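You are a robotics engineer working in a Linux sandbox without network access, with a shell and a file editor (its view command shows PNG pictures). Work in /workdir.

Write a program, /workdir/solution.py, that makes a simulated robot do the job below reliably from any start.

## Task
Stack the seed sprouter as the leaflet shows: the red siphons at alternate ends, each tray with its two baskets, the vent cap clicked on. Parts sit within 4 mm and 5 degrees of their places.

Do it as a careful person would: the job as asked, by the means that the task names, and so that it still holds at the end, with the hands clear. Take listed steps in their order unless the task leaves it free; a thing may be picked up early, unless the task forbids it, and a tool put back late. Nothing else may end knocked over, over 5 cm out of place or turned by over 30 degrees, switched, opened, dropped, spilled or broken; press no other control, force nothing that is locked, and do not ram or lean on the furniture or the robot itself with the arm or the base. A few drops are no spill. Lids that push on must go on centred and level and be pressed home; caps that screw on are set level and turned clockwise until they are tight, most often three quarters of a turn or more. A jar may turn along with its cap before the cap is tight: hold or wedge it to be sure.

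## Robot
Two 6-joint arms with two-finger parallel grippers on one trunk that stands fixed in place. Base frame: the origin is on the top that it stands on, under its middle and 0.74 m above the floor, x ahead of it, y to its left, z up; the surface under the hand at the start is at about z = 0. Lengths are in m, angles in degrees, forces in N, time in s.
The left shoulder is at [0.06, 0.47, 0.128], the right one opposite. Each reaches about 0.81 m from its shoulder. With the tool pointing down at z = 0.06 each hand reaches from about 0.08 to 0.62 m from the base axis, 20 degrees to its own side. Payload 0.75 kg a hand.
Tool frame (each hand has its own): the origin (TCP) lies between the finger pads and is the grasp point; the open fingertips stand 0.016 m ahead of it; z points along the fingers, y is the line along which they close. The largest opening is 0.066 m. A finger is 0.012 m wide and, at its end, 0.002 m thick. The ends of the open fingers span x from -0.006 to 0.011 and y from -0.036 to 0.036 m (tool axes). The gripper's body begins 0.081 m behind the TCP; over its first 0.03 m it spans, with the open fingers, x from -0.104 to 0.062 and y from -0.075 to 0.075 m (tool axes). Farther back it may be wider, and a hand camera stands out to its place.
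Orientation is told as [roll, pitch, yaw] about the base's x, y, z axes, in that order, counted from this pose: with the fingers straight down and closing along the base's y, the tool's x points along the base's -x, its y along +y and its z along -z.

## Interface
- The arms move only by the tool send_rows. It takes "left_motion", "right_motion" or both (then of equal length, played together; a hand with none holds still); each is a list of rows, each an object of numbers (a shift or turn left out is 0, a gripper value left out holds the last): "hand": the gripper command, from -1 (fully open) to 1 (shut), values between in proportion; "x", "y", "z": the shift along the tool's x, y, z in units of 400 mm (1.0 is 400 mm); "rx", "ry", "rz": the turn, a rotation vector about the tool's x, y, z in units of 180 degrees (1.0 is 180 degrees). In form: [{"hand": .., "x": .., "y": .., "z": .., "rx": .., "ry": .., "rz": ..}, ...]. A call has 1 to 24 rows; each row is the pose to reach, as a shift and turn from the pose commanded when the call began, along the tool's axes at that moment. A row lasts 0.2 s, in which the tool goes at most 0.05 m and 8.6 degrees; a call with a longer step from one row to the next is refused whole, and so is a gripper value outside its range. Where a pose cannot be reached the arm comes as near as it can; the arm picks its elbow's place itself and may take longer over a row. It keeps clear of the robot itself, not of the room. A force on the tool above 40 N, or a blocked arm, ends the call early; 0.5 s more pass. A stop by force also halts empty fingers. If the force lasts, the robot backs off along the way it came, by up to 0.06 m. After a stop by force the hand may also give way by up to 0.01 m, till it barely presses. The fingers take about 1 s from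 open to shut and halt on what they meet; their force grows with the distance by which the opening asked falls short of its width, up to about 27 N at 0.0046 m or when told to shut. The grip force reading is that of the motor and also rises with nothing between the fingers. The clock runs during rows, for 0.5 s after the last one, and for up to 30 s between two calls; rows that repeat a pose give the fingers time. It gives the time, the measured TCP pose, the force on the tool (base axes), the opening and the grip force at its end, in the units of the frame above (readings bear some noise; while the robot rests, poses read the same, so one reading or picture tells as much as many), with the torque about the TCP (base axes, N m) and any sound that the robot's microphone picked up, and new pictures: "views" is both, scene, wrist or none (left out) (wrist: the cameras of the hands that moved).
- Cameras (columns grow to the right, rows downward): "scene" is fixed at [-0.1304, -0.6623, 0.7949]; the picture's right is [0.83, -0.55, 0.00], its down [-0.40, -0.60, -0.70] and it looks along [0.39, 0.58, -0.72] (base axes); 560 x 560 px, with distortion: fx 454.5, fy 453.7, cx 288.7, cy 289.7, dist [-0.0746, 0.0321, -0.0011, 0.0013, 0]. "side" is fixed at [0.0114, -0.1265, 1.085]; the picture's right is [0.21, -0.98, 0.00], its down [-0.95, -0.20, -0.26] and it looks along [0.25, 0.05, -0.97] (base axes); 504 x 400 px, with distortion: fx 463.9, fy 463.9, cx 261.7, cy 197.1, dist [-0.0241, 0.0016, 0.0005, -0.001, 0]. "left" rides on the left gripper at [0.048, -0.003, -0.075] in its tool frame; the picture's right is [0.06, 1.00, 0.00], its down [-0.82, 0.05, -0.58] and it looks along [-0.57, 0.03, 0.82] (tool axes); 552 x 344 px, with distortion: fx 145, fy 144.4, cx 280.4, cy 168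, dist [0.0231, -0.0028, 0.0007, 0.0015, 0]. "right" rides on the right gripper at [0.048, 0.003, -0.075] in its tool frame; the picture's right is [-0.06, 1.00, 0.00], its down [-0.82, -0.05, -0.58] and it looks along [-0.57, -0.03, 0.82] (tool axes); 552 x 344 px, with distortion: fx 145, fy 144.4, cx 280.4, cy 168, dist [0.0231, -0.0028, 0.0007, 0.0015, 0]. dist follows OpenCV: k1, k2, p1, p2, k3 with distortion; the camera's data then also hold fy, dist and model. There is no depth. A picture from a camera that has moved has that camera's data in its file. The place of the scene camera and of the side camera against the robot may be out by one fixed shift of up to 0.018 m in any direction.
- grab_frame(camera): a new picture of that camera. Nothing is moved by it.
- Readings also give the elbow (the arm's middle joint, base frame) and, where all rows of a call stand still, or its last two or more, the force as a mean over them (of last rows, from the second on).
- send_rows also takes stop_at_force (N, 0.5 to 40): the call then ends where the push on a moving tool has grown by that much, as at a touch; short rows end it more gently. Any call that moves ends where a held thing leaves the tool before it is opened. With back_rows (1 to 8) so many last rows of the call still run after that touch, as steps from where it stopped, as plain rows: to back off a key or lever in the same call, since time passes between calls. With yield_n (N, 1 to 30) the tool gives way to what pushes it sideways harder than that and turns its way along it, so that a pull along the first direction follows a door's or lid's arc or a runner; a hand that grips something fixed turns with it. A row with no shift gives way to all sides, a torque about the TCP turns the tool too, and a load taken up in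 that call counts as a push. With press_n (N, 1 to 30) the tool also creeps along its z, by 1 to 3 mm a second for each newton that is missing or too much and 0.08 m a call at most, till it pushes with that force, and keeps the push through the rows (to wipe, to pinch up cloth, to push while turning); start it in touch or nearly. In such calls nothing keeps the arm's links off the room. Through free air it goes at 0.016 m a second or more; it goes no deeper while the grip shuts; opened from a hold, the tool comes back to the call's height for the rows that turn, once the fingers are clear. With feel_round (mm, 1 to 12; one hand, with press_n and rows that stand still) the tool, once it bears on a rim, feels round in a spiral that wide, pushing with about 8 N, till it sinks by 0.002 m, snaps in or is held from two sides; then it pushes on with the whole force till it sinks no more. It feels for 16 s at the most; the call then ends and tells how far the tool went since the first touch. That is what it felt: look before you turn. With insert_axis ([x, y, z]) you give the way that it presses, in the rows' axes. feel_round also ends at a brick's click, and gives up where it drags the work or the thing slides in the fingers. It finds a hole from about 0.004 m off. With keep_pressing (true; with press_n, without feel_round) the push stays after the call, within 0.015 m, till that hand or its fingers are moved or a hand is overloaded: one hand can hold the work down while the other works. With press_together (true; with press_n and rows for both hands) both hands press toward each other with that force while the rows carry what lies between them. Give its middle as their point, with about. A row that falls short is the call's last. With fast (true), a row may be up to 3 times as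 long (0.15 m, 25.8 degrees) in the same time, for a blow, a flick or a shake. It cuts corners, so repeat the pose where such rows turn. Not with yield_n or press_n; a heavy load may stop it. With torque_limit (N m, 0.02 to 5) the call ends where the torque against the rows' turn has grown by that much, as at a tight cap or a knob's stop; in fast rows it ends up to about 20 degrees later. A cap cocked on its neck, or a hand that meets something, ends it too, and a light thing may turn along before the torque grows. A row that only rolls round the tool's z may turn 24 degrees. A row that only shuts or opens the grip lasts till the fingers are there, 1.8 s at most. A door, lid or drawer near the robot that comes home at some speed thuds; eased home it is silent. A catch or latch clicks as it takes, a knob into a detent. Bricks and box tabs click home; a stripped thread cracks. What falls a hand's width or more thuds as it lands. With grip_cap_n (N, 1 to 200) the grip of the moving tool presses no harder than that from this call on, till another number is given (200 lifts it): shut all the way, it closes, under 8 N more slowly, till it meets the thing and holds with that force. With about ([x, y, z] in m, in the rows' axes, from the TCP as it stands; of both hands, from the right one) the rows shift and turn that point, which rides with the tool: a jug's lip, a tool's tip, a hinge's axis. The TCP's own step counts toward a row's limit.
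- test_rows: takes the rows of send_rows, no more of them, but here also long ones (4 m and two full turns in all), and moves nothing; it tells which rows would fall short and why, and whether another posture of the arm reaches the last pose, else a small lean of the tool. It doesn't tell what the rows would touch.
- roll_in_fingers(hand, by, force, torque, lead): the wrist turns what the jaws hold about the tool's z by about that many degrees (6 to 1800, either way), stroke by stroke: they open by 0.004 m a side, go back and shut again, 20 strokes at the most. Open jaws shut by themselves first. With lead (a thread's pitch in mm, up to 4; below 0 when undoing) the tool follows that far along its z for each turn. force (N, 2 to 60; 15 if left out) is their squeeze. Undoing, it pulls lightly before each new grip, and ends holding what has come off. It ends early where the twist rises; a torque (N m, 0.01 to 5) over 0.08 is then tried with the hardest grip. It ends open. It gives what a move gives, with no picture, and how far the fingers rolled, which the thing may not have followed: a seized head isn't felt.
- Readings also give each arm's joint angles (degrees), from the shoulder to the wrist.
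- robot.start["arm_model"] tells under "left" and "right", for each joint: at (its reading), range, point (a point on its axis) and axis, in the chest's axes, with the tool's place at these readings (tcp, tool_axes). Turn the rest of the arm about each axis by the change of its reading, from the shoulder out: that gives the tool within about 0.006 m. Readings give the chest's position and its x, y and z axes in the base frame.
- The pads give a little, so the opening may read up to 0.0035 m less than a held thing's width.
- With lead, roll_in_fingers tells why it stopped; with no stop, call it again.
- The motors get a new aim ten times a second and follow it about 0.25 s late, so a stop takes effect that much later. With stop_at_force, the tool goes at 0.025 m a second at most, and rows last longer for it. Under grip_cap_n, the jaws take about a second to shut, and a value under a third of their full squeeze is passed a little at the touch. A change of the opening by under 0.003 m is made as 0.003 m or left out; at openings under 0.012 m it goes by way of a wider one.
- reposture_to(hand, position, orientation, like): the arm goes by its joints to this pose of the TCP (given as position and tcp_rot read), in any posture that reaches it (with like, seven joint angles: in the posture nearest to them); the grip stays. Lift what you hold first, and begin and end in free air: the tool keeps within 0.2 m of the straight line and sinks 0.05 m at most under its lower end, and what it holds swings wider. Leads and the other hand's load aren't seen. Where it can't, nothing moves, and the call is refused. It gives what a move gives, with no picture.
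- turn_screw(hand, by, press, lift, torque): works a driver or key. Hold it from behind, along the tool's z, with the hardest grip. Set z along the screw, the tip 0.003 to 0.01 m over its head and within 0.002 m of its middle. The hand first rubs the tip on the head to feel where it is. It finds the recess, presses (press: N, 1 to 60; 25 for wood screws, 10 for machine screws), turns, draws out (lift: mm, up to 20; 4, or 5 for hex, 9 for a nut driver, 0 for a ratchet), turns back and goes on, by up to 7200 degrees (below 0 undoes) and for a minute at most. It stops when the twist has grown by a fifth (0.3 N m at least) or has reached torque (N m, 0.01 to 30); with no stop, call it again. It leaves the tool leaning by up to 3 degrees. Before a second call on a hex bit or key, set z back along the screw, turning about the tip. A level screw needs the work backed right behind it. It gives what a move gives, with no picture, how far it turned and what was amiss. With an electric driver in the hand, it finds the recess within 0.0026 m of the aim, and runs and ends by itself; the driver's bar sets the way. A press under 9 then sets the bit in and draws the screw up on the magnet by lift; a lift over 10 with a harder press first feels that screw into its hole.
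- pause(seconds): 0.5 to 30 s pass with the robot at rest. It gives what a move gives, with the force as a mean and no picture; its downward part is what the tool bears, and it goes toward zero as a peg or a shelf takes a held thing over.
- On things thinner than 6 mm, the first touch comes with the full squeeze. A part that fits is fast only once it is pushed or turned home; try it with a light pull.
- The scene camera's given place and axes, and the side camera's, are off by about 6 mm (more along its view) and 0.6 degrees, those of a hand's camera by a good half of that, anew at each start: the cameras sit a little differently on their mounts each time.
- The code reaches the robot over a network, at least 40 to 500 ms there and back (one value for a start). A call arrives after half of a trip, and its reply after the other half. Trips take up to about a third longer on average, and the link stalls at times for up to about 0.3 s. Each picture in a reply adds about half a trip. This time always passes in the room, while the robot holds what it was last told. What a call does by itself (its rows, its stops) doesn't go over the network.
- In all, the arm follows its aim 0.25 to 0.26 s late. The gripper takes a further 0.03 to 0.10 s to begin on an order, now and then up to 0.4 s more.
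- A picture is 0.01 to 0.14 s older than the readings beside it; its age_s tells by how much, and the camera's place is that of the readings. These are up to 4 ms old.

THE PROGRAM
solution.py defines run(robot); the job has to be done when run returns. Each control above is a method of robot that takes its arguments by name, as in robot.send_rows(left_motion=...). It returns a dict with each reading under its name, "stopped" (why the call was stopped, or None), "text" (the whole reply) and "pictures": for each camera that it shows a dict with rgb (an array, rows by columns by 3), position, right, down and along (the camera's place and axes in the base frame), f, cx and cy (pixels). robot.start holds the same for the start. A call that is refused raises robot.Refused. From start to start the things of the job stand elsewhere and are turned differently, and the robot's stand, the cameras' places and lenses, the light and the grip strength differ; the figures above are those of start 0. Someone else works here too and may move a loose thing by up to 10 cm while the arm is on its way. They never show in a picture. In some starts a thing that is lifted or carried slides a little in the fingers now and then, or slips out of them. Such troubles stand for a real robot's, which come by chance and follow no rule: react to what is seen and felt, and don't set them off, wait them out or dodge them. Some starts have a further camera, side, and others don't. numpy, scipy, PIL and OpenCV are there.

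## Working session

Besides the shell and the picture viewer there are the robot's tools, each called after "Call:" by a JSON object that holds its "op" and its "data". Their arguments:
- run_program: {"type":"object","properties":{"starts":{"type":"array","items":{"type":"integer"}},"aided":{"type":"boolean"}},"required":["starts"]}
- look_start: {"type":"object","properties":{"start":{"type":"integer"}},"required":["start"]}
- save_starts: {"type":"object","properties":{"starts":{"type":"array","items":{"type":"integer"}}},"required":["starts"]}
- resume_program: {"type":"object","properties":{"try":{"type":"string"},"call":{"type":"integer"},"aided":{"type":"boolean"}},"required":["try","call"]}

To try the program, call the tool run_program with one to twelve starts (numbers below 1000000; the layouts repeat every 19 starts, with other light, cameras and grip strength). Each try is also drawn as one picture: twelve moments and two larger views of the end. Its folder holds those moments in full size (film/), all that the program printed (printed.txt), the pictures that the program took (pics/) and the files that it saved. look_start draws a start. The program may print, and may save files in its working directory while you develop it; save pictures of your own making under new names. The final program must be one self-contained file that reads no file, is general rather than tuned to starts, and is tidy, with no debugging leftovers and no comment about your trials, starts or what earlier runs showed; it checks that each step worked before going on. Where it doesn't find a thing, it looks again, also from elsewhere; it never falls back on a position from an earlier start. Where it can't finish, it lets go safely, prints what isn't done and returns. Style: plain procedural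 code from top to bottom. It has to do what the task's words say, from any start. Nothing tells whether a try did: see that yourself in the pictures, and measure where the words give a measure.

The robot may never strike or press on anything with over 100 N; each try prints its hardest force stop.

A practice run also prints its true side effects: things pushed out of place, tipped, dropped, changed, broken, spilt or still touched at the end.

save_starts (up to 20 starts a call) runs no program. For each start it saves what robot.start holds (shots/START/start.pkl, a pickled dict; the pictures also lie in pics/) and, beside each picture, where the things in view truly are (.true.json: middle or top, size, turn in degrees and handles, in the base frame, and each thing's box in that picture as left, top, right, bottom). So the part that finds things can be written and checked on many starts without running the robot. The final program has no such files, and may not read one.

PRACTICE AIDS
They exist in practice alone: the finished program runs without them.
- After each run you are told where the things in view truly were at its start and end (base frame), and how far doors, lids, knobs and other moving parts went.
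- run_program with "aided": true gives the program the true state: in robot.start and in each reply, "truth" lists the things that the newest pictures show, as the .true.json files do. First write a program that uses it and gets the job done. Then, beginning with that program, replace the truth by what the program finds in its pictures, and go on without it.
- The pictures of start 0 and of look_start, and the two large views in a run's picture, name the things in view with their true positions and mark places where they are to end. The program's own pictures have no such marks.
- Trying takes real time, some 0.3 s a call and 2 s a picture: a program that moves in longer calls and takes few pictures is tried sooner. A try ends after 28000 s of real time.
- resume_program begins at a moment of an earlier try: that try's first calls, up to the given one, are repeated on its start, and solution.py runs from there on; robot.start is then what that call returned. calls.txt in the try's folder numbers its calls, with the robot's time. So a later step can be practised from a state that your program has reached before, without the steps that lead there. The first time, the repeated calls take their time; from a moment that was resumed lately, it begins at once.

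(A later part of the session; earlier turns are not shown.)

View /workdir/tmp/a.png

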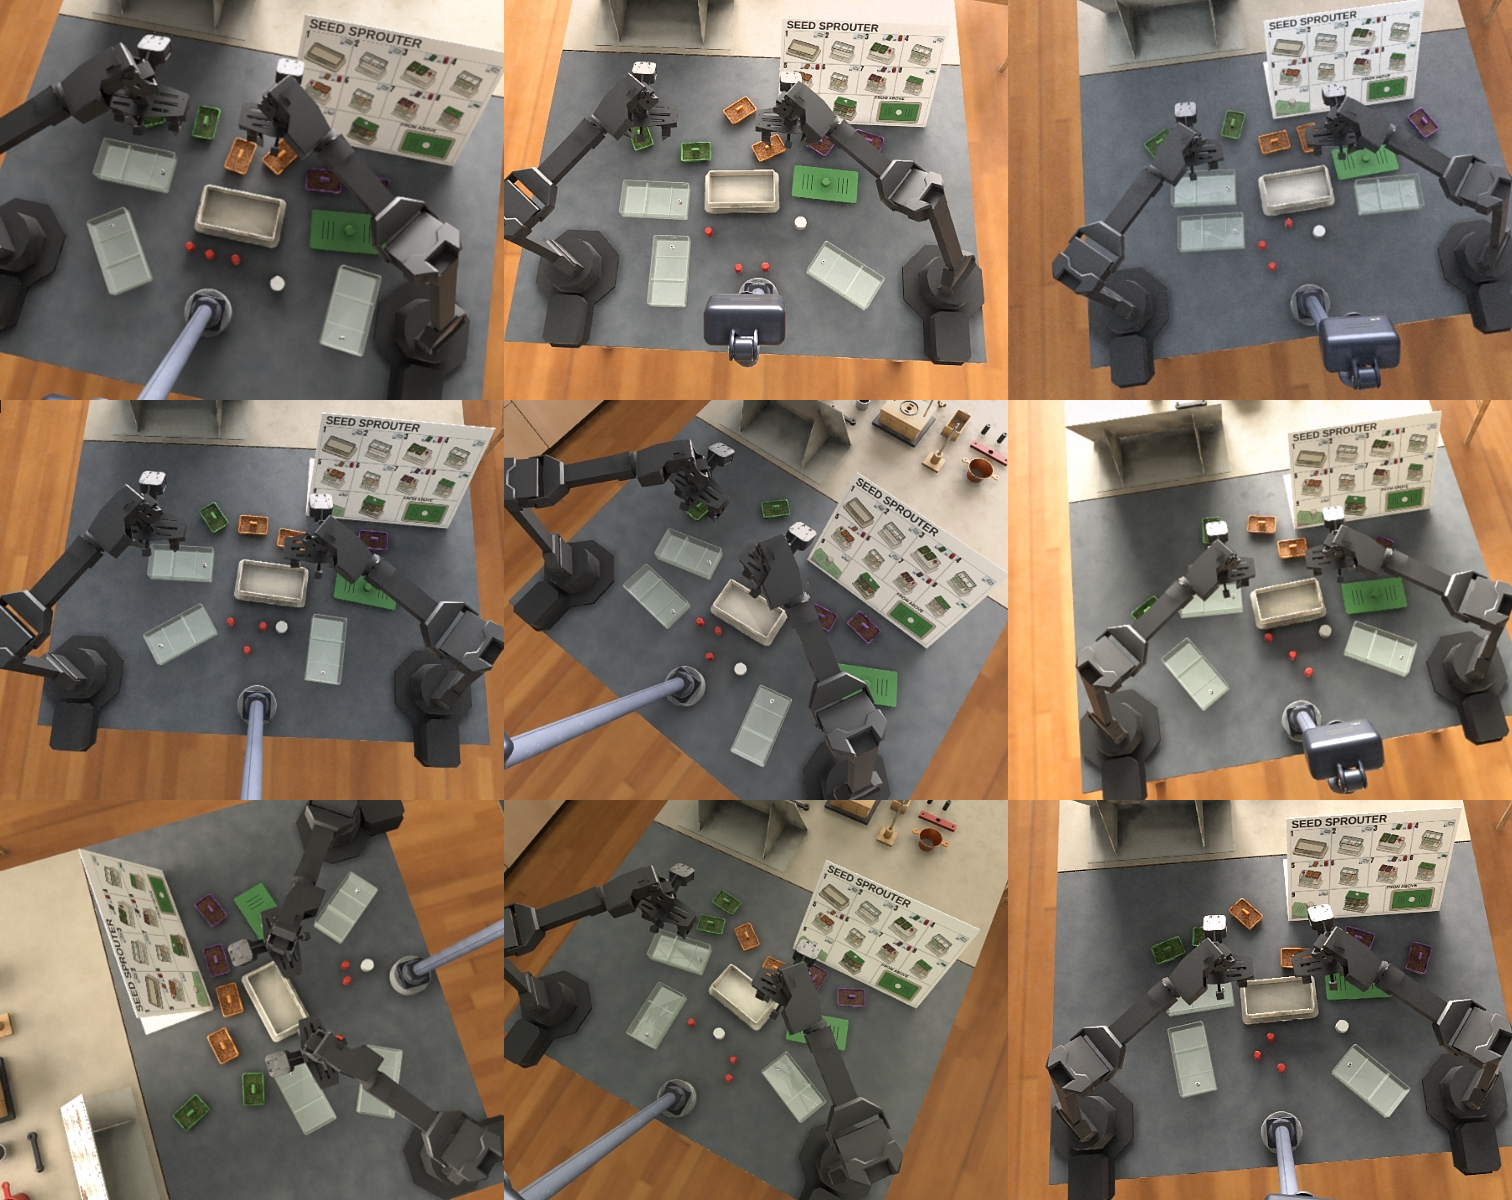

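View /workdir/tmp/c.png

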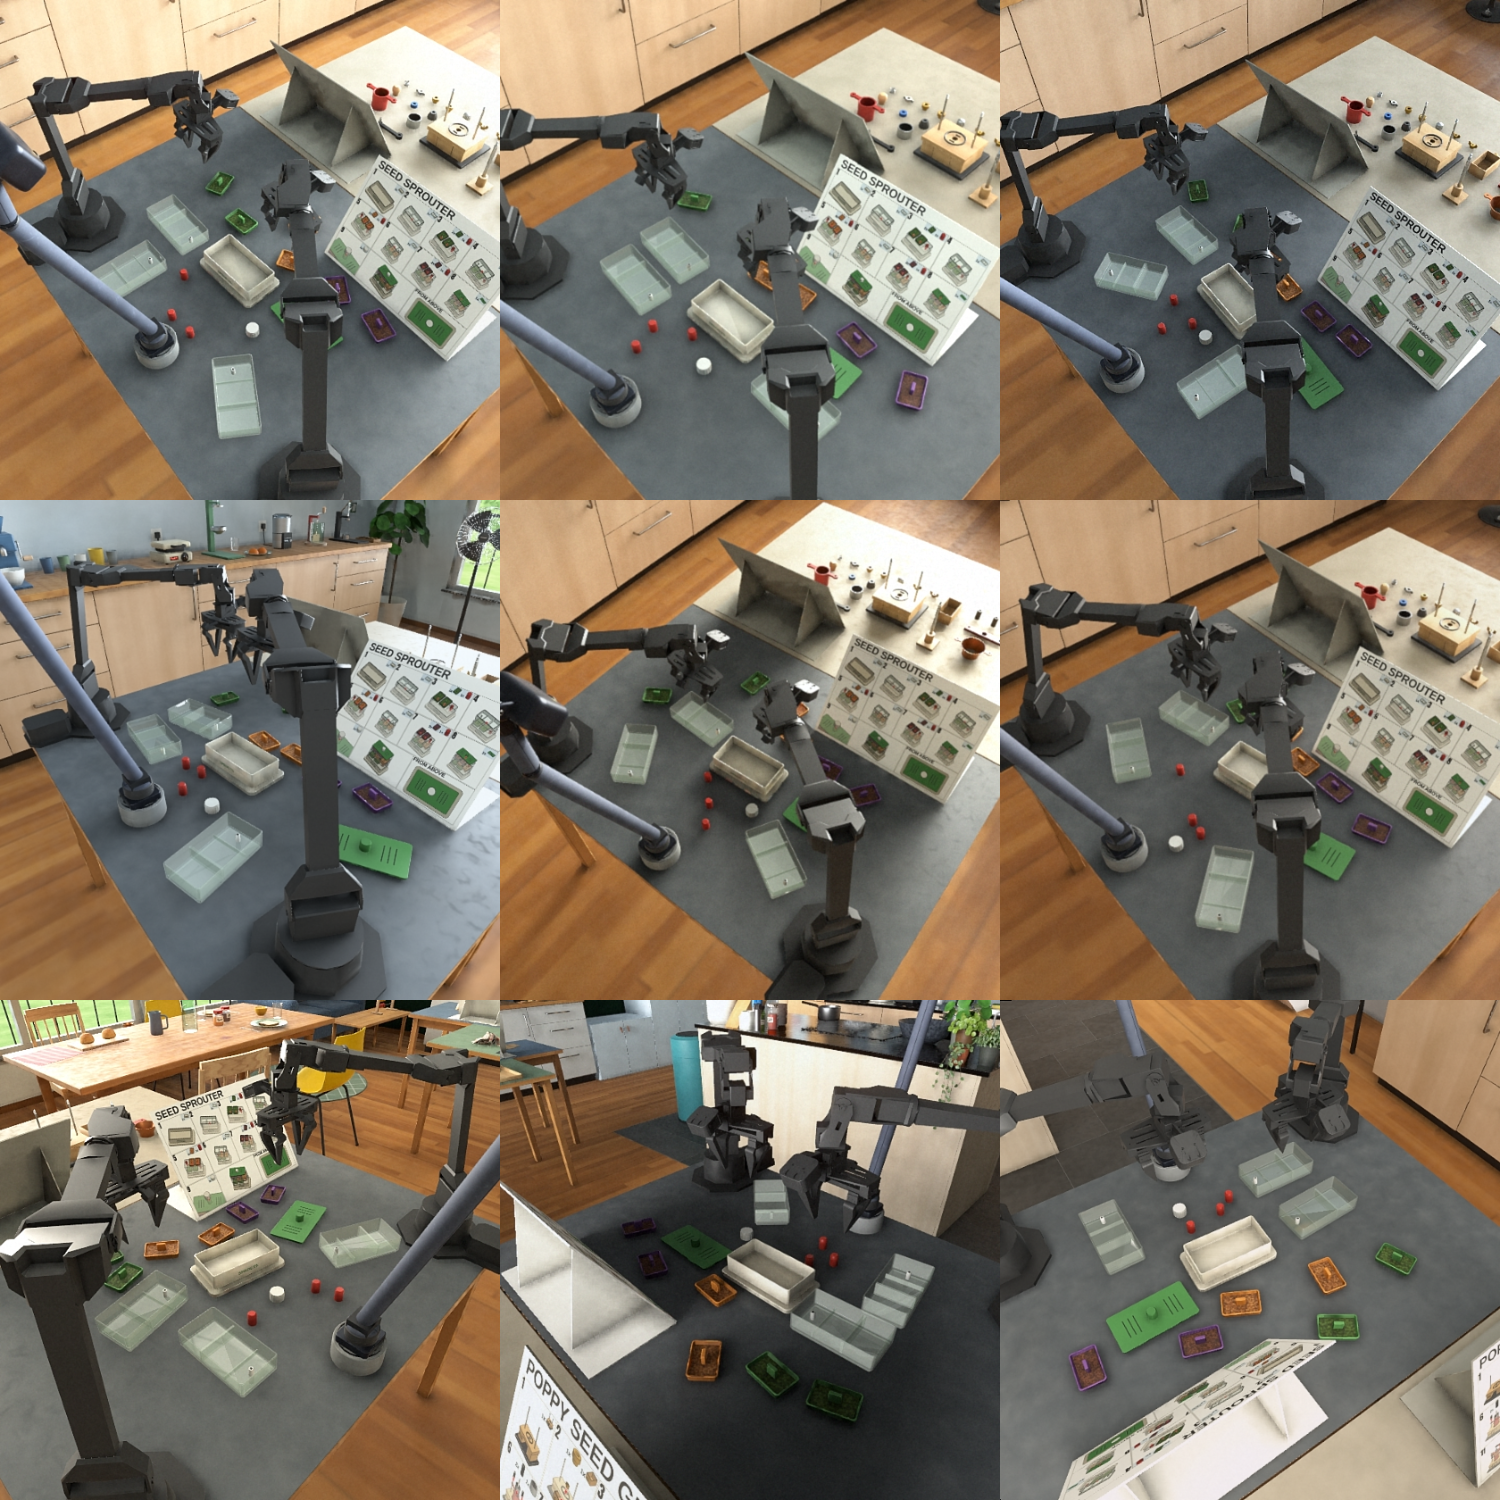

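```bash
cd /workdir; cat > lib0.py <<'E'
import numpy as np, cv2, pickle, json
def load(i):
    return pickle.load(open(f'shots/{i}/start.pkl','rb'))
def truth(i):
    out={}
    for c in ['side','scene','left','right']:
        try: t=json.load(open(f'shots/{i}/pics/000_{c}.true.json'))['things']
        except FileNotFoundError: continue
        for x in t: out.setdefault((x['name'],tuple(x['centre'])),x)
    return list(out.values())
def proj(cam,P):
    P=np.asarray(P,float); d=P-np.array(cam['position'])
    z=d@np.array(cam['along']); x=d@np.array(cam['right'])/z; y=d@np.array(cam['down'])/z
    k1,k2,p1,p2,k3=cam['dist']; r2=x*x+y*y; g=1+k1*r2+k2*r2*r2+k3*r2**3
    xd=x*g+2*p1*x*y+p2*(r2+2*x*x); yd=y*g+p1*(r2+2*y*y)+2*p2*x*y
    return np.stack([cam['f']*xd+cam['cx'],cam['fy']*yd+cam['cy']],-1)
E
python3 -c "
from lib0 import *
for i in range(19):
    d=load(i)
    L=[x for x in truth(i) if 'leaflet' in x['name']]
    print(i,L, [ (c,d['pictures'][c]['position'],d['pictures'][c]['f']) for c in ['scene','side']], d['pictures']['left']['f'])
"
python3 -c "
from lib0 import *
ims=[]
for i in range(19):
    d=load(i)
    L=[x for x in truth(i) if 'leaflet' in x['name']]
    if not L: ims.append(np.zeros((330,480,3),np.uint8)); continue
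    L=L[0]; a=np.radians(L['yaw']); ex=np.array([np.cos(a),np.sin(a),0]); ey=np.array([-np.sin(a),np.cos(a),0])
    c=np.array(L['centre']); c[2]=0
    bot=c-ey*0.0965; top=c+ey*0.04+[0,0,0.265]
    u,v=np.meshgrid(np.linspace(-0.23,0.23,480),np.linspace(1.05,-0.05,330))
    P=bot+u[...,None]*ex+v[...,None]*(top-bot)
    cam=d['pictures']['side']
    uv=proj(cam,P).astype(np.float32)
    ims.append(cv2.remap(cam['rgb'][...,::-1].copy(),uv[...,0],uv[...,1],cv2.INTER_CUBIC))
ims.append(ims[-1]*0)
cv2.imwrite('tmp/a.png',np.vstack([np.hstack(ims[i*4:i*4+4]) for i in range(5)]))
"

```

```text
0 [{'name': 'sprouter leaflet', 'centre': [0.554, -0.29, 0.133], 'size': [0.42, 0.193, 0.265], 'yaw': -90.0, 'tilt': 0, 'foot_top_z': [0.0, 0.265], 'box': [297, 14, 514, 166]}] [('scene', array([-0.1304, -0.6623,  0.7949]), 454.5), ('side', array([ 0.0114, -0.1265,  1.085 ]), 463.9)] 145.0
1 [{'name': 'sprouter leaflet', 'centre': [0.604, -0.24, 0.133], 'size': [0.42, 0.193, 0.265], 'yaw': -90.0, 'tilt': 0, 'foot_top_z': [0.0, 0.265], 'box': [274, 18, 448, 127]}] [('scene', array([-0.1986, -0.6456,  1.1747]), 622.2), ('side', array([-0.1946, -0.0222,  1.3703]), 529.6)] 145.0
2 [{'name': 'sprouter leaflet', 'centre': [0.644, -0.189, 0.133], 'size': [0.42, 0.193, 0.265], 'yaw': -89.0, 'tilt': 0, 'foot_top_z': [0.0, 0.265], 'box': [255, -2, 417, 119]}] [('scene', array([-0.2191, -0.6611,  1.2154]), 705.1), ('side', array([-0.1173,  0.1109,  1.4227]), 529.6)] 145.0
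3 [{'name': 'sprouter leaflet', 'centre': [0.631, -0.334, 0.133], 'size': [0.42, 0.193, 0.265], 'yaw': -93.0, 'tilt': 0, 'foot_top_z': [0.0, 0.265], 'box': [306, 13, 496, 129]}] [('scene', array([-0.1755, -0.6533,  1.2461]), 627.6), ('side', array([ 0.0349, -0.0055,  1.1113]), 399.8)] 145.0
4 [{'name': 'sprouter leaflet', 'centre': [0.583, -0.263, 0.133], 'size': [0.42, 0.193, 0.265], 'yaw': -93.0, 'tilt': 0, 'foot_top_z': [0.0, 0.265], 'box': [303, 71, 506, 249]}] [('scene', array([-0.2107, -0.6705,  0.6138]), 447.8), ('side', array([ 0.0547, -0.2258,  1.0297]), 368.6)] 145.0
5 [{'name': 'sprouter leaflet', 'centre': [0.654, -0.299, 0.133], 'size': [0.42, 0.193, 0.265], 'yaw': -90.0, 'tilt': 0, 'foot_top_z': [0.0, 0.265], 'box': [275, 11, 434, 129]}] [('scene', array([-0.2972, -0.5494,  1.2592]), 602.6), ('side', array([-0.1541,  0.1072,  1.4351]), 529.6)] 145.0
6 [{'name': 'sprouter leaflet', 'centre': [0.641, -0.269, 0.133], 'size': [0.42, 0.193, 0.265], 'yaw': -86.0, 'tilt': 0, 'foot_top_z': [0.0, 0.265], 'box': [78, 48, 214, 235]}] [('scene', array([-0.2042, -0.6908,  1.1227]), 630.7), ('side', array([0.4568, 0.1593, 1.4123]), 527.2)] 145.0
7 [{'name': 'sprouter leaflet', 'centre': [0.654, -0.29, 0.133], 'size': [0.42, 0.193, 0.265], 'yaw': -90.0, 'tilt': 0, 'foot_top_z': [0.0, 0.265], 'box': [289, 60, 477, 208]}] [('scene', array([-0.233 ,  0.5064,  0.6955]), 495.4), ('side', array([ 0.1143, -0.2162,  1.0752]), 363.5)] 145.0
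8 [{'name': 'sprouter leaflet', 'centre': [0.657, -0.279, 0.133], 'size': [0.42, 0.193, 0.265], 'yaw': -90.0, 'tilt': 0, 'foot_top_z': [0.0, 0.265], 'box': [275, 6, 455, 121]}] [('scene', array([0.8832, 0.4501, 0.6179]), 475.0), ('side', array([-0.0056,  0.015 ,  1.3725]), 529.6)] 145.0
9 [] [('scene', array([ 0.8529, -0.3071,  0.8527]), 502.1), ('side', array([ 0.0848, -0.0613,  1.0517]), 403.9)] 145.0
10 [{'name': 'sprouter leaflet', 'centre': [0.604, -0.24, 0.133], 'size': [0.42, 0.193, 0.265], 'yaw': -90.0, 'tilt': 0, 'foot_top_z': [0.0, 0.265], 'box': [306, 32, 524, 223]}] [('scene', array([-0.4507, -0.7351,  1.003 ]), 642.5), ('side', array([ 0.0139, -0.2185,  1.0676]), 448.3)] 145.0
11 [{'name': 'sprouter leaflet', 'centre': [0.541, -0.304, 0.133], 'size': [0.42, 0.193, 0.265], 'yaw': -90.0, 'tilt': 0, 'foot_top_z': [0.0, 0.265], 'box': [338, 64, 519, 217]}] [('scene', array([-0.3822, -0.804 ,  1.0279]), 596.9), ('side', array([-0.0332, -0.1602,  1.1022]), 374.4)] 145.0
12 [{'name': 'sprouter leaflet', 'centre': [0.626, -0.285, 0.133], 'size': [0.42, 0.193, 0.265], 'yaw': -91.0, 'tilt': 0, 'foot_top_z': [0.0, 0.265], 'box': [267, 2, 440, 129]}] [('scene', array([-0.0376, -0.7161,  1.1536]), 629.5), ('side', array([-0.1172,  0.075 ,  1.3276]), 529.6)] 145.0
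13 [{'name': 'sprouter leaflet', 'centre': [0.59, -0.208, 0.133], 'size': [0.42, 0.193, 0.265], 'yaw': -87.0, 'tilt': 0, 'foot_top_z': [0.0, 0.265], 'box': [297, 78, 490, 235]}] [('scene', array([-0.2521,  0.524 ,  0.7447]), 494.1), ('side', array([ 0.1075, -0.1376,  1.0828]), 383.5)] 145.0
14 [{'name': 'sprouter leaflet', 'centre': [0.58, -0.359, 0.133], 'size': [0.42, 0.193, 0.265], 'yaw': -92.0, 'tilt': 0, 'foot_top_z': [0.0, 0.265], 'box': [268, 5, 445, 135]}] [('scene', array([-0.3553,  0.7508,  0.8998]), 705.1), ('side', array([2.6790e-01, 6.0000e-04, 1.0891e+00]), 357.2)] 145.0
15 [{'name': 'sprouter leaflet', 'centre': [0.645, -0.292, 0.133], 'size': [0.42, 0.193, 0.265], 'yaw': -91.0, 'tilt': 0, 'foot_top_z': [0.0, 0.265], 'box': [60, 143, 221, 283]}] [('scene', array([-0.16  , -0.6661,  1.2327]), 691.2), ('side', array([0.4848, 0.0178, 1.4753]), 472.7)] 145.0
16 [{'name': 'sprouter leaflet', 'centre': [0.599, -0.232, 0.133], 'size': [0.42, 0.193, 0.265], 'yaw': -90.0, 'tilt': 0, 'foot_top_z': [0.0, 0.265], 'box': [221, -10, 377, 138]}] [('scene', array([ 0.0845, -0.5247,  0.916 ]), 508.5), ('side', array([-0.097 ,  0.2582,  1.3595]), 529.6)] 145.0
17 [{'name': 'sprouter leaflet', 'centre': [0.604, -0.24, 0.133], 'size': [0.42, 0.193, 0.265], 'yaw': -90.0, 'tilt': 0, 'foot_top_z': [0.0, 0.265], 'box': [264, -10, 448, 132]}] [('scene', array([-0.1781, -0.6387,  1.2338]), 664.3), ('side', array([-0.0162,  0.1746,  1.0623]), 453.1)] 145.0
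18 [{'name': 'sprouter leaflet', 'centre': [0.641, -0.349, 0.133], 'size': [0.42, 0.193, 0.265], 'yaw': -86.0, 'tilt': 0, 'foot_top_z': [0.0, 0.265], 'box': [313, 66, 478, 161]}] [('scene', array([-0.319 , -0.8682,  1.0112]), 634.9), ('side', array([0.0341, 0.0361, 1.0889]), 356.7)] 145.0
```

View /workdir/tmp/a.png

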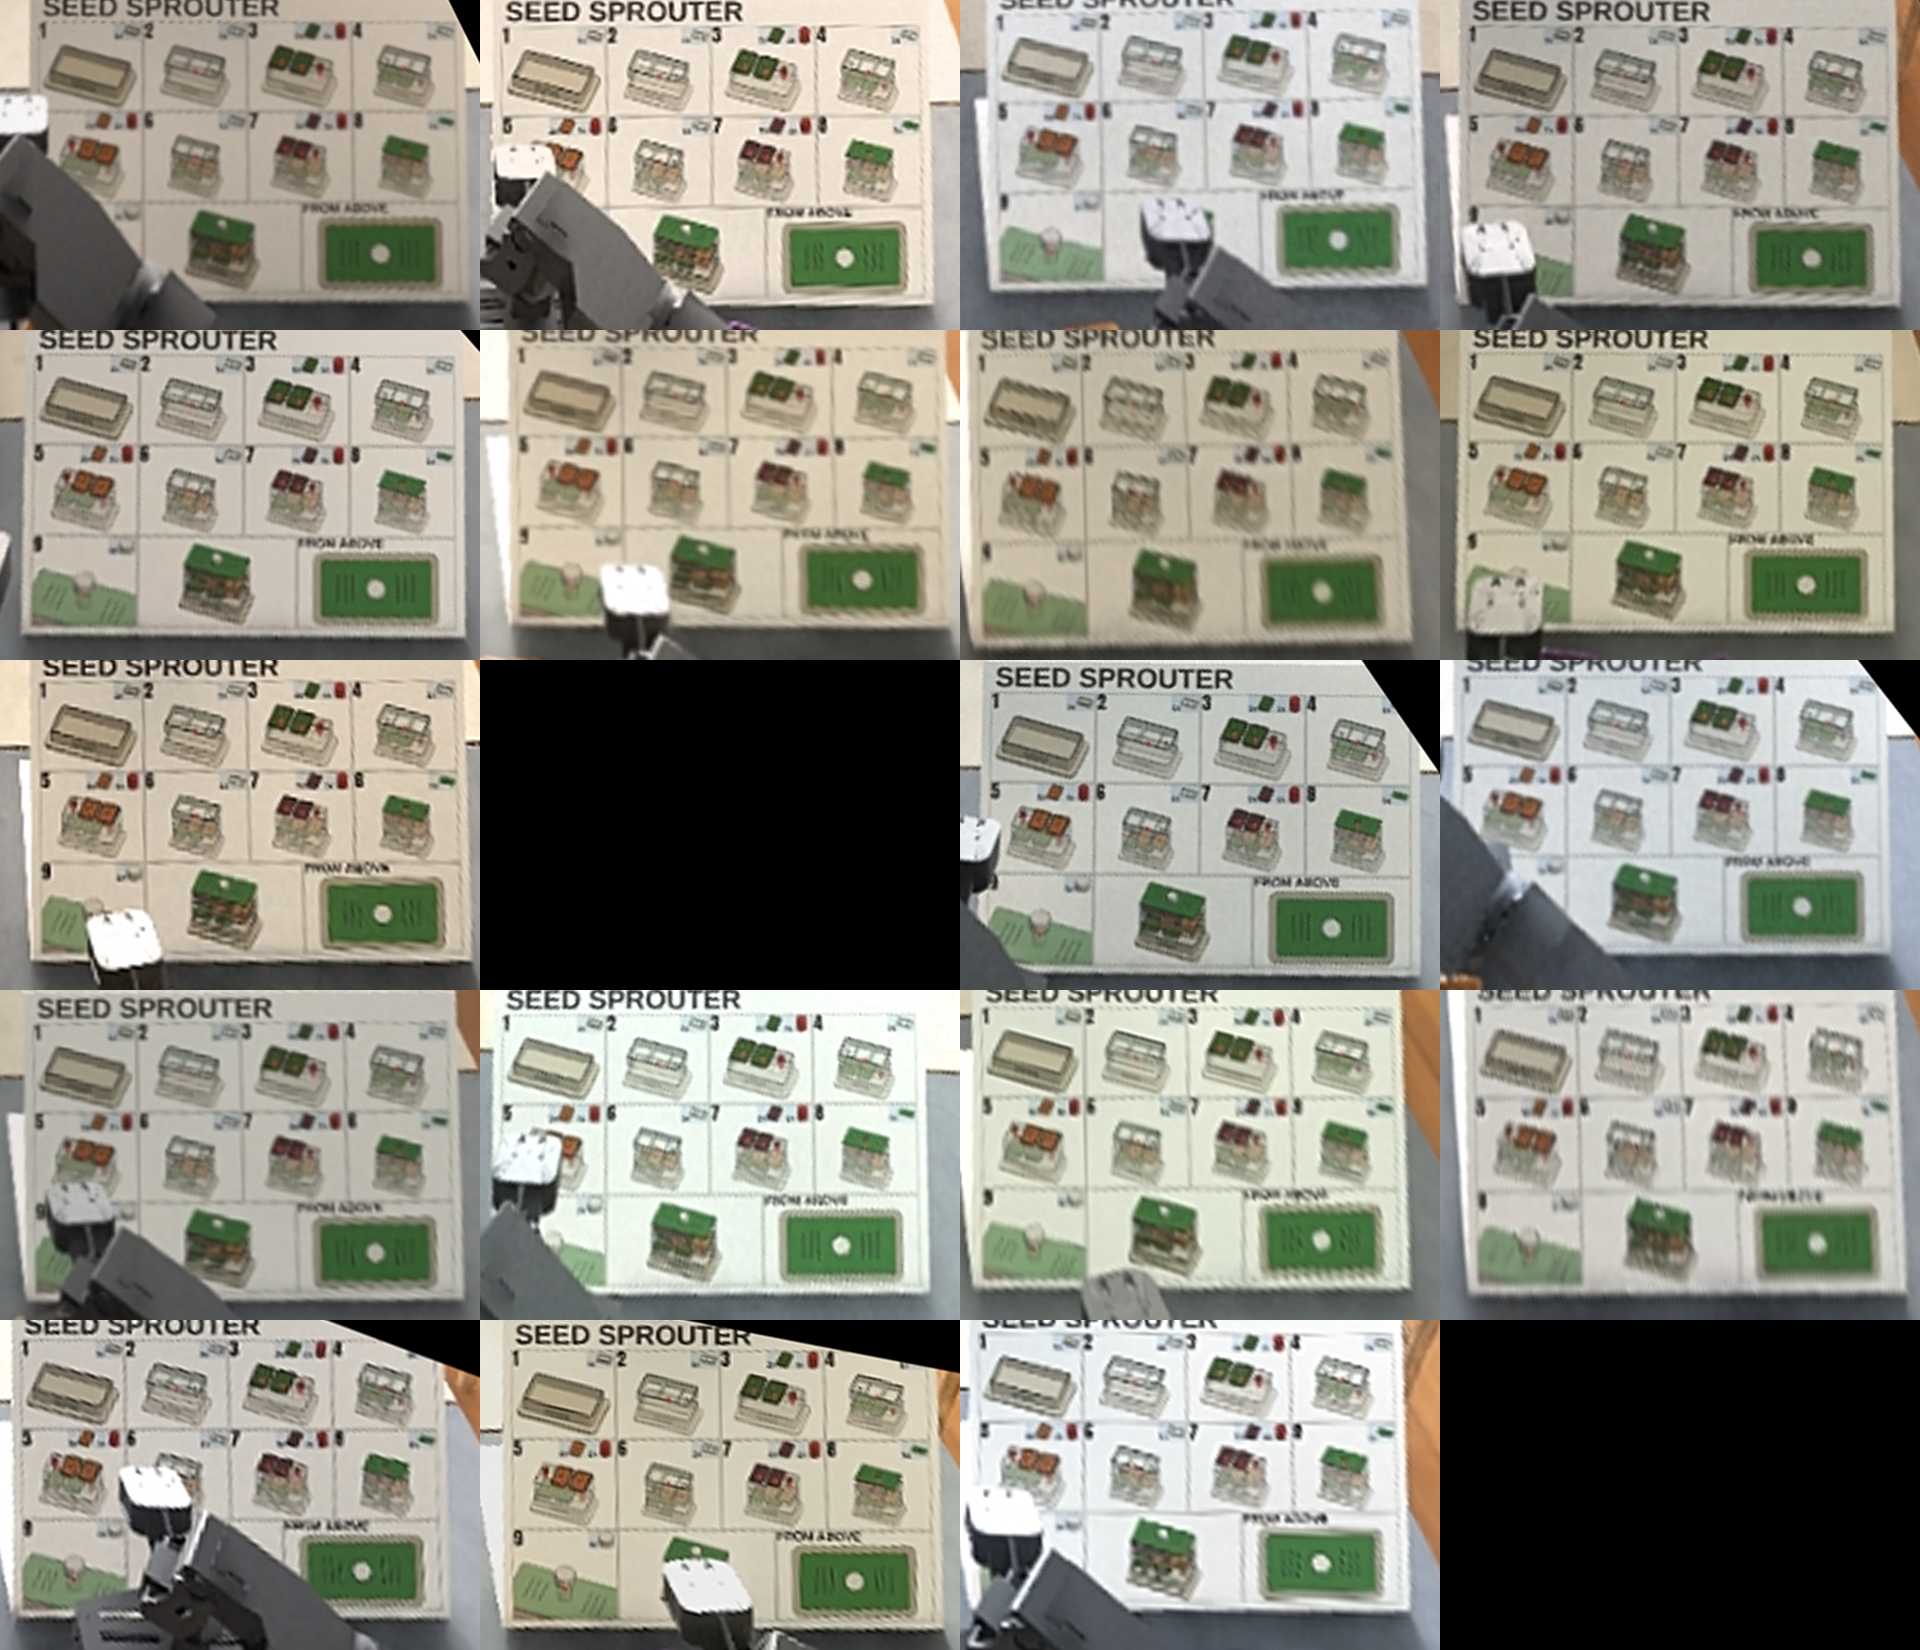

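Call:
{"op": "look_start", "data": {"start": 9}}

```text
t: 0.0
left_position: [0.325, 0.1417, 0.2531]
left_tcp_rot: [0.6, 0.4, -0.1]
left_force: [-0.1, -0.1, 1.1]
left_moment: [0.08, -0.01, -0.01]
left_width: 0.066
left_gripper_force: 0.1
left_joint angles: [51.1, 13.5, 0.0, 67.5, 0.0, 99.7, 51.0]
left_elbow: [0.14, 0.3699, 0.4058]
right_position: [0.2745, -0.0937, 0.2665]
right_tcp_rot: [-0.7, 0.4, 0.2]
right_force: [0.6, 0.0, -0.2]
right_moment: [0.0, 0.02, -0.03]
right_width: 0.066
right_gripper_force: 0.0
right_joint angles: [60.3, 16.8, 0.0, 60.0, 0.0, 104.0, 60.1]
right_elbow: [0.1309, -0.3449, 0.398]
chest position: [-0.0001, -0.0, 0.1279]
chest axes: [[1.0, 0.0, 0.0], [0.0, 1.0, 0.0], [0.0, 0.0, 1.0]]
pictures: runs/002_start9/pics/000_scene.png, runs/002_start9/pics/000_right.png, runs/002_start9/pics/000_left.png, runs/002_start9/pics/000_side.png
```

Call:
{"op": "save_starts", "data": {"starts": [19,20,21,22,23,24,25,26,27,28,29,30,31,32,33,34,35,36,37,38]}}

```text
shots/19: start.pkl, pics/000_scene.true.json, pics/000_right.true.json, pics/000_left.true.json, pics/000_side.true.json
shots/20: start.pkl, pics/000_scene.true.json, pics/000_right.true.json, pics/000_left.true.json, pics/000_side.true.json
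shots/21: start.pkl, pics/000_scene.true.json, pics/000_right.true.json, pics/000_left.true.json, pics/000_side.true.json
shots/22: start.pkl, pics/000_scene.true.json, pics/000_right.true.json, pics/000_left.true.json, pics/000_side.true.json
shots/23: start.pkl, pics/000_scene.true.json, pics/000_right.true.json, pics/000_left.true.json, pics/000_side.true.json
shots/24: start.pkl, pics/000_scene.true.json, pics/000_right.true.json, pics/000_left.true.json, pics/000_side.true.json
shots/25: start.pkl, pics/000_scene.true.json, pics/000_right.true.json, pics/000_left.true.json, pics/000_side.true.json
shots/26: start.pkl, pics/000_scene.true.json, pics/000_right.true.json, pics/000_left.true.json, pics/000_side.true.json
shots/27: start.pkl, pics/000_scene.true.json, pics/000_right.true.json, pics/000_left.true.json, pics/000_side.true.json
shots/28: start.pkl, pics/000_scene.true.json, pics/000_right.true.json, pics/000_left.true.json, pics/000_side.true.json
shots/29: start.pkl, pics/000_scene.true.json, pics/000_right.true.json, pics/000_left.true.json, pics/000_side.true.json
shots/30: start.pkl, pics/000_scene.true.json, pics/000_right.true.json, pics/000_left.true.json, pics/000_side.true.json
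shots/31: start.pkl, pics/000_scene.true.json, pics/000_right.true.json, pics/000_left.true.json, pics/000_side.true.json
shots/32: start.pkl, pics/000_scene.true.json, pics/000_right.true.json, pics/000_left.true.json, pics/000_side.true.json
shots/33: start.pkl, pics/000_scene.true.json, pics/000_right.true.json, pics/000_left.true.json, pics/000_side.true.json
shots/34: start.pkl, pics/000_scene.true.json, pics/000_right.true.json, pics/000_left.true.json, pics/000_side.true.json
shots/35: start.pkl, pics/000_scene.true.json, pics/000_right.true.json, pics/000_left.true.json, pics/000_side.true.json
shots/36: start.pkl, pics/000_scene.true.json, pics/000_right.true.json, pics/000_left.true.json, pics/000_side.true.json
shots/37: start.pkl, pics/000_scene.true.json, pics/000_right.true.json, pics/000_left.true.json, pics/000_side.true.json
shots/38: start.pkl, pics/000_scene.true.json, pics/000_right.true.json, pics/000_left.true.json, pics/000_side.true.json
```

```bash
cd /workdir; python3 -c "
from lib0 import *
for i in [0,19,38,1,20,2,21]:
    d=load(i)
    t=truth(i)
    print(i,' | '.join(f\"{x['name'].replace('sprouter ','').replace(' seed basket','')[:6]} {x['centre'][0]:.3f},{x['centre'][1]:.3f},{x['yaw']:.0f}\" for x in t))
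    print([ (c,d['pictures'][c]['position'],d['pictures'][c]['f']) for c in ['scene','side']])
"
python3 -c "
import cv2, numpy as np
ims=[cv2.imread(f'shots/{i}/pics/000_left.png') for i in [0,4,8,9]]
ims=[cv2.resize(i,None,fx=1.7,fy=1.7,interpolation=cv2.INTER_CUBIC) for i in ims]
cv2.imwrite('tmp/a.png',np.vstack([np.hstack(ims[i*2:i*2+2]) for i in range(2)]))
"
```

```text
0 dish 0.230,-0.020,-90 | tray 0.090,0.227,34 | siphon 0.133,0.076,-96 | green 0.446,0.252,113 | green 0.440,0.113,-90 | tray 0.070,-0.303,175 | siphon 0.126,0.028,156 | orange 0.373,0.011,-99 | orange 0.393,-0.085,-122 | tray 0.293,0.247,-90 | siphon 0.126,-0.032,75 | purple 0.353,-0.195,6 | purple 0.361,-0.308,-1 | lid 0.244,-0.275,-83 | vent c 0.093,-0.136,72 | leafle 0.554,-0.290,-90
[('scene', array([-0.1304, -0.6623,  0.7949]), 454.5), ('side', array([ 0.0114, -0.1265,  1.085 ]), 463.9)]
19 dish 0.230,-0.020,-90 | tray 0.090,0.227,34 | siphon 0.133,0.076,-96 | green 0.446,0.252,113 | green 0.440,0.113,-90 | tray 0.070,-0.303,175 | siphon 0.126,0.028,156 | orange 0.373,0.011,-99 | orange 0.393,-0.085,-122 | tray 0.293,0.247,-90 | siphon 0.126,-0.032,75 | purple 0.353,-0.195,6 | purple 0.361,-0.308,-1 | lid 0.244,-0.275,-83 | vent c 0.093,-0.136,72 | leafle 0.554,-0.290,-90
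[('scene', array([-0.2868, -0.939 ,  0.9593]), 639.8), ('side', array([-0.1573, -0.0933,  1.0373]), 501.6)]
38 dish 0.230,-0.020,-90 | tray 0.090,0.227,34 | siphon 0.133,0.076,-96 | green 0.446,0.252,113 | green 0.440,0.113,-90 | tray 0.070,-0.303,175 | siphon 0.126,0.028,156 | orange 0.373,0.011,-99 | orange 0.393,-0.085,-122 | tray 0.293,0.247,-90 | siphon 0.126,-0.032,75 | purple 0.353,-0.195,6 | purple 0.361,-0.308,-1 | lid 0.244,-0.275,-83 | vent c 0.093,-0.136,72 | leafle 0.554,-0.290,-90
[('scene', array([-0.256 ,  0.5359,  0.738 ]), 560.5), ('side', array([ 0.3265, -0.2511,  1.0717]), 356.6)]
1 dish 0.287,0.059,-86 | tray 0.061,0.228,1 | siphon 0.077,0.055,-165 | green 0.441,0.353,114 | green 0.399,0.193,-174 | tray 0.069,-0.216,59 | siphon 0.169,0.138,-90 | orange 0.532,0.079,38 | orange 0.419,-0.008,29 | tray 0.249,0.285,-90 | siphon 0.084,-0.014,115 | purple 0.444,-0.145,-33 | purple 0.450,-0.283,-17 | lid 0.321,-0.166,86 | vent c 0.206,-0.101,1 | leafle 0.604,-0.240,-90
[('scene', array([-0.1986, -0.6456,  1.1747]), 622.2), ('side', array([-0.1946, -0.0222,  1.3703]), 529.6)]
20 dish 0.287,0.059,-86 | tray 0.061,0.228,1 | siphon 0.077,0.055,-165 | green 0.441,0.353,114 | green 0.399,0.193,-174 | tray 0.069,-0.216,59 | siphon 0.169,0.138,-90 | orange 0.532,0.079,38 | orange 0.419,-0.008,29 | tray 0.249,0.285,-90 | siphon 0.084,-0.014,115 | purple 0.444,-0.145,-33 | purple 0.450,-0.283,-17 | lid 0.321,-0.166,86 | vent c 0.206,-0.101,1 | leafle 0.604,-0.240,-90
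[('scene', array([-0.3651, -0.6245,  1.0958]), 604.8), ('side', array([0.0647, 0.05  , 1.0812]), 365.7)]
2 dish 0.316,-0.013,-88 | tray 0.226,0.231,-95 | siphon 0.226,0.022,97 | green 0.511,0.349,31 | green 0.539,0.137,-109 | tray 0.264,-0.261,-92 | siphon 0.175,0.101,140 | orange 0.468,0.027,-174 | orange 0.467,-0.076,-83 | tray 0.353,0.239,-95 | siphon 0.114,0.082,154 | purple 0.481,-0.244,-9 | purple 0.468,-0.409,-64 | lid 0.380,-0.221,-87 | vent c 0.192,-0.057,-179 | leafle 0.644,-0.189,-89
[('scene', array([-0.2191, -0.6611,  1.2154]), 705.1), ('side', array([-0.1173,  0.1109,  1.4227]), 529.6)]
21 dish 0.316,-0.013,-88 | tray 0.226,0.231,-95 | siphon 0.226,0.022,97 | green 0.511,0.349,31 | green 0.539,0.137,-109 | tray 0.264,-0.261,-92 | siphon 0.175,0.101,140 | orange 0.468,0.027,-174 | orange 0.467,-0.076,-83 | tray 0.353,0.239,-95 | siphon 0.114,0.082,154 | purple 0.481,-0.244,-9 | purple 0.468,-0.409,-64 | lid 0.380,-0.221,-87 | vent c 0.192,-0.057,-179 | leafle 0.644,-0.189,-89
[('scene', array([-0.2951,  0.5897,  0.6518]), 549.6), ('side', array([0.0256, 0.1324, 1.0931]), 350.0)]
```

View /workdir/tmp/a.png

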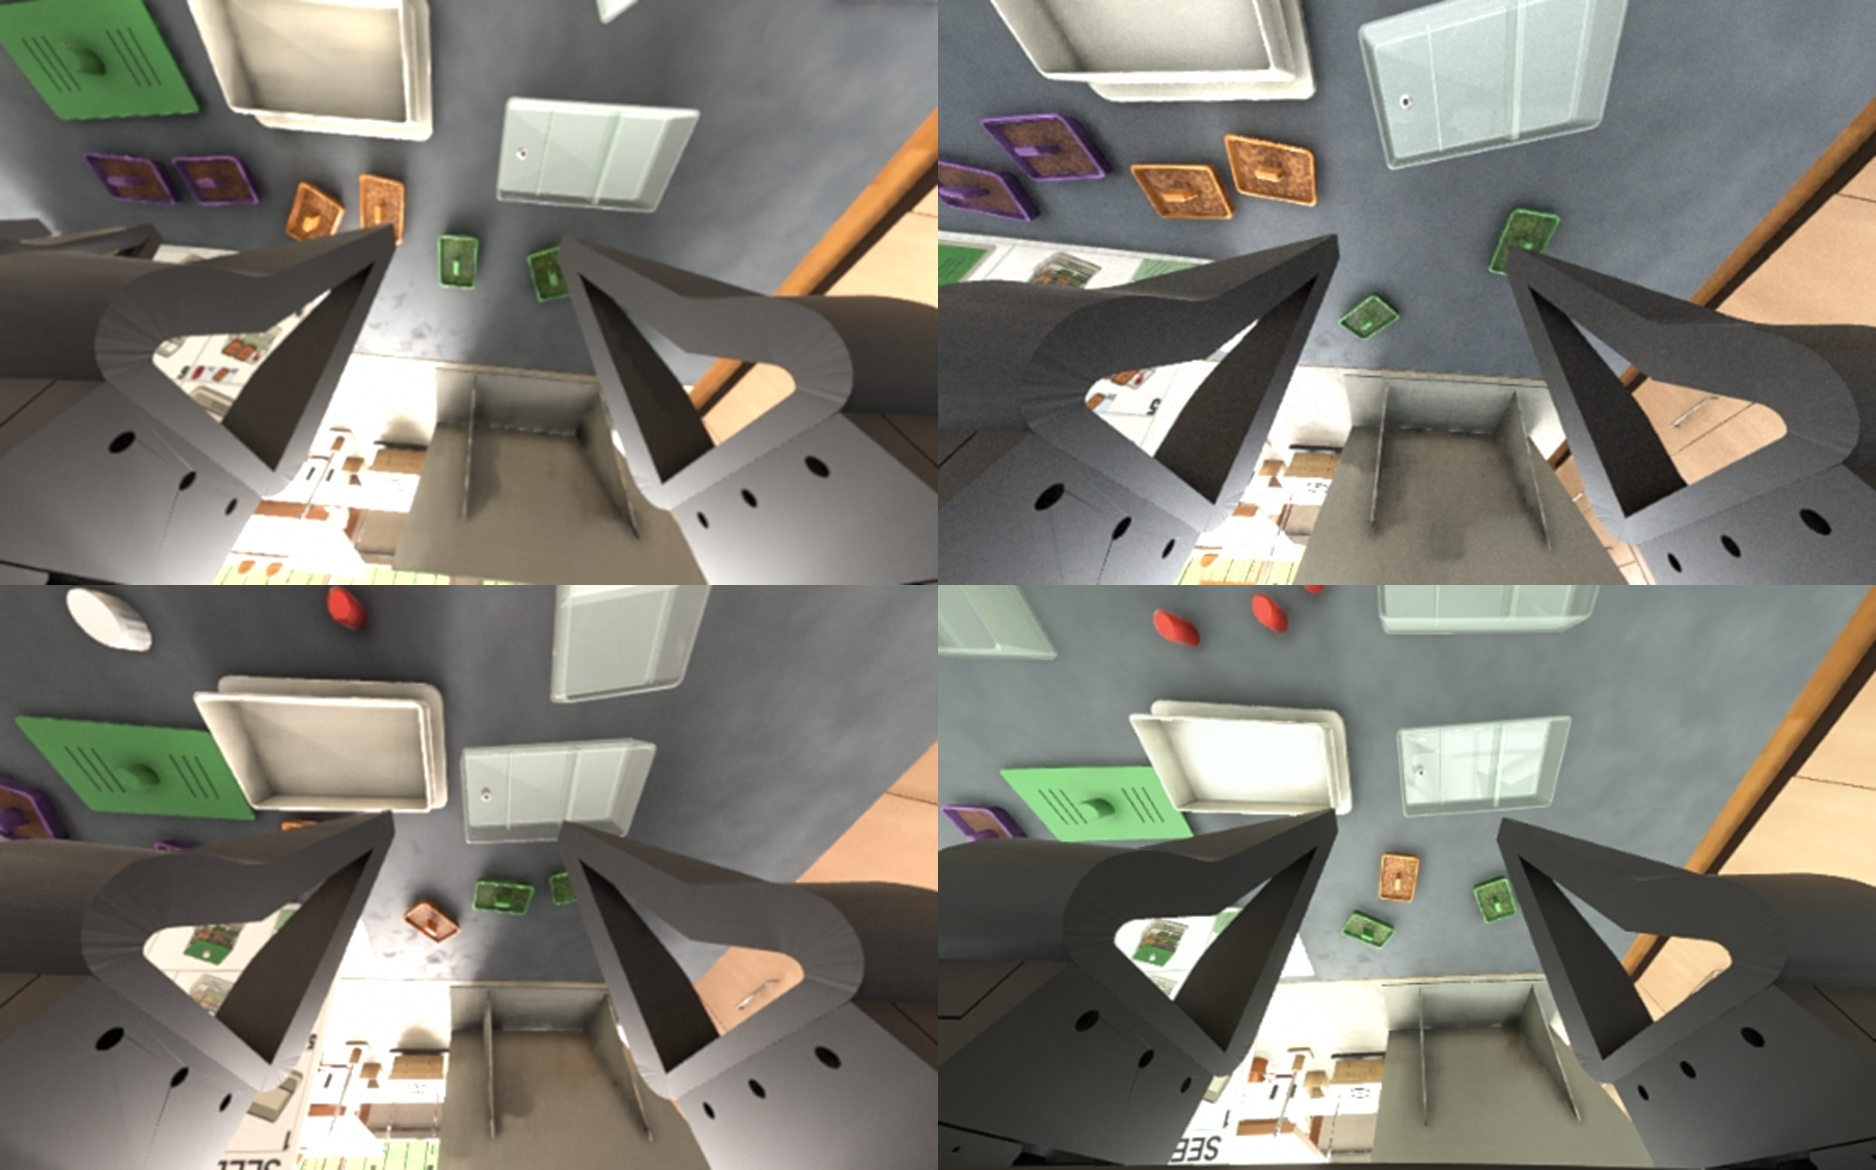

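View /workdir/runs/002_start9/pics/000_scene.png

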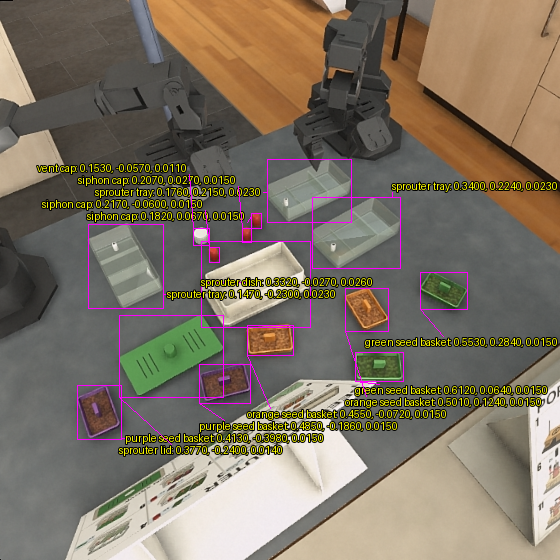

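```bash
cd /workdir; cat > base0.py <<'E'
import numpy as np, pickle, os, time, sys
from scipy.spatial.transform import Rotation as Rot
R0=np.diag([-1.,1,-1])
def rmat(rpy): return Rot.from_euler('xyz',rpy,degrees=True).as_matrix()@R0
def rpy(R): return Rot.from_matrix(R@R0).as_euler('xyz',degrees=True)
CMD={}; LAST={}; LOG=[]
def note(r,tag=''):
    LAST.update(r); LOG.append((tag,r,{k:(v[0].copy(),v[1].copy()) for k,v in CMD.items()}))
def meas(h,r=None):
    r=r or LAST
    return np.array(r[h+'_position']),rmat(r[h+'_tcp_rot'])
def init(robot):
    for h in ('left','right'): CMD[h]=meas(h,robot.start)
    note(robot.start,'start')
def go(robot,h,p,R,grip=None,views='none',step=0.04,ang=7.5,hold=2,tag='',**kw):
    p=np.array(p,float)
    while True:
        p0,Rc=CMD[h]
        d=Rc.T@(p-p0); w=Rot.from_matrix(Rc.T@R).as_rotvec()
        n=max(1,int(np.ceil(max(np.linalg.norm(d)/step,np.degrees(np.linalg.norm(w))/ang))))
        m=min(n,24-hold); rows=[]
        for i in list(range(1,m+1))+[m]*(hold if m==n else 0):
            s=i/n; a=d*s/0.4; b=w*s/np.pi
            row=dict(x=a[0],y=a[1],z=a[2],rx=b[0],ry=b[1],rz=b[2])
            if grip is not None: row['hand']=grip
            rows.append({k:float(v) for k,v in row.items()})
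        r=robot.send_rows(**{h+'_motion':rows},views=views if m==n else 'none',**kw)
        CMD[h]=(p0+Rc@d*m/n,Rc@Rot.from_rotvec(w*m/n).as_matrix())
        note(r,tag)
        if m==n or r['stopped']: break
    pm,Rm=meas(h)
    print(tag,h,'t',r['t'],'cmd',np.round(CMD[h][0],4),np.round(rpy(CMD[h][1]),1),'err',np.round((pm-CMD[h][0])*1e3,1),np.round(Rot.from_matrix(Rm@CMD[h][1].T).as_rotvec(degrees=True),1),'F',r[h+'_force'],'w',r[h+'_width'],r['stopped'])
    return r
def save():
    pickle.dump(LOG,open('log.pkl','wb'))
E
cat > ex1.py <<'E'
def run(robot):
    print(os.getcwd(),os.path.exists('/workdir/base0.py'),[m for m in dir(robot) if not m.startswith('_')])
    init(robot)
    print(robot.start.get('truth'))
    r=go(robot,'right',[0.2,-0.3,0.25],rmat([0,0,0]))
    print(r['text']); print(r.keys())
    r=go(robot,'left',[0.33,0.247,0.10],rmat([0,0,0]),views='wrist',tag='tray')
    print(r['text']); print(r.keys()); print(r.get('truth'))
    go(robot,'left',[0.33,0.21,0.07],rmat([0,0,0]),views='wrist',tag='tray')
    go(robot,'left',[0.33,0.27,0.07],rmat([0,0,0]),views='wrist',tag='tray')
    go(robot,'left',[0.293,0.23,0.07],rmat([0,0,-90]),views='wrist',tag='tray')
    go(robot,'left',[0.44,0.113,0.08],rmat([0,0,-90]),views='wrist',tag='basket')
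    go(robot,'left',[0.44,0.113,0.05],rmat([0,0,-90]),views='wrist',tag='basket')
    go(robot,'left',[0.45,0.113,0.05],rmat([0,0,0]),views='wrist',tag='basket')
    go(robot,'left',[0.44,0.113,0.12],rmat([0,0,0]),tag='basket')
    go(robot,'left',[0.27,-0.02,0.09],rmat([0,0,0]),views='wrist',tag='dish')
    go(robot,'left',[0.14,0.076,0.09],rmat([0,0,-90]),tag='siphon')
    go(robot,'left',[0.13,0.076,0.05],rmat([0,0,-90]),views='wrist',tag='siphon')
    go(robot,'left',[0.14,0.076,0.15],rmat([0,0,-90]),tag='siphon')
    go(robot,'left',[0.3,0.3,0.2],rmat([0,0,0]),tag='away')
    go(robot,'right',[0.27,-0.275,0.06],rmat([0,0,0]),views='wrist',tag='lid')
    go(robot,'right',[0.1,-0.136,0.08],rmat([0,0,90]),tag='cap')
    go(robot,'right',[0.093,-0.136,0.045],rmat([0,0,90]),views='wrist',tag='cap')
    go(robot,'right',[0.1,-0.136,0.15],rmat([0,0,90]),tag='cap',grip=1,hold=6,views='both')
    save()
E
cat base0.py ex1.py > solution.py
```

```text
(no output)
```

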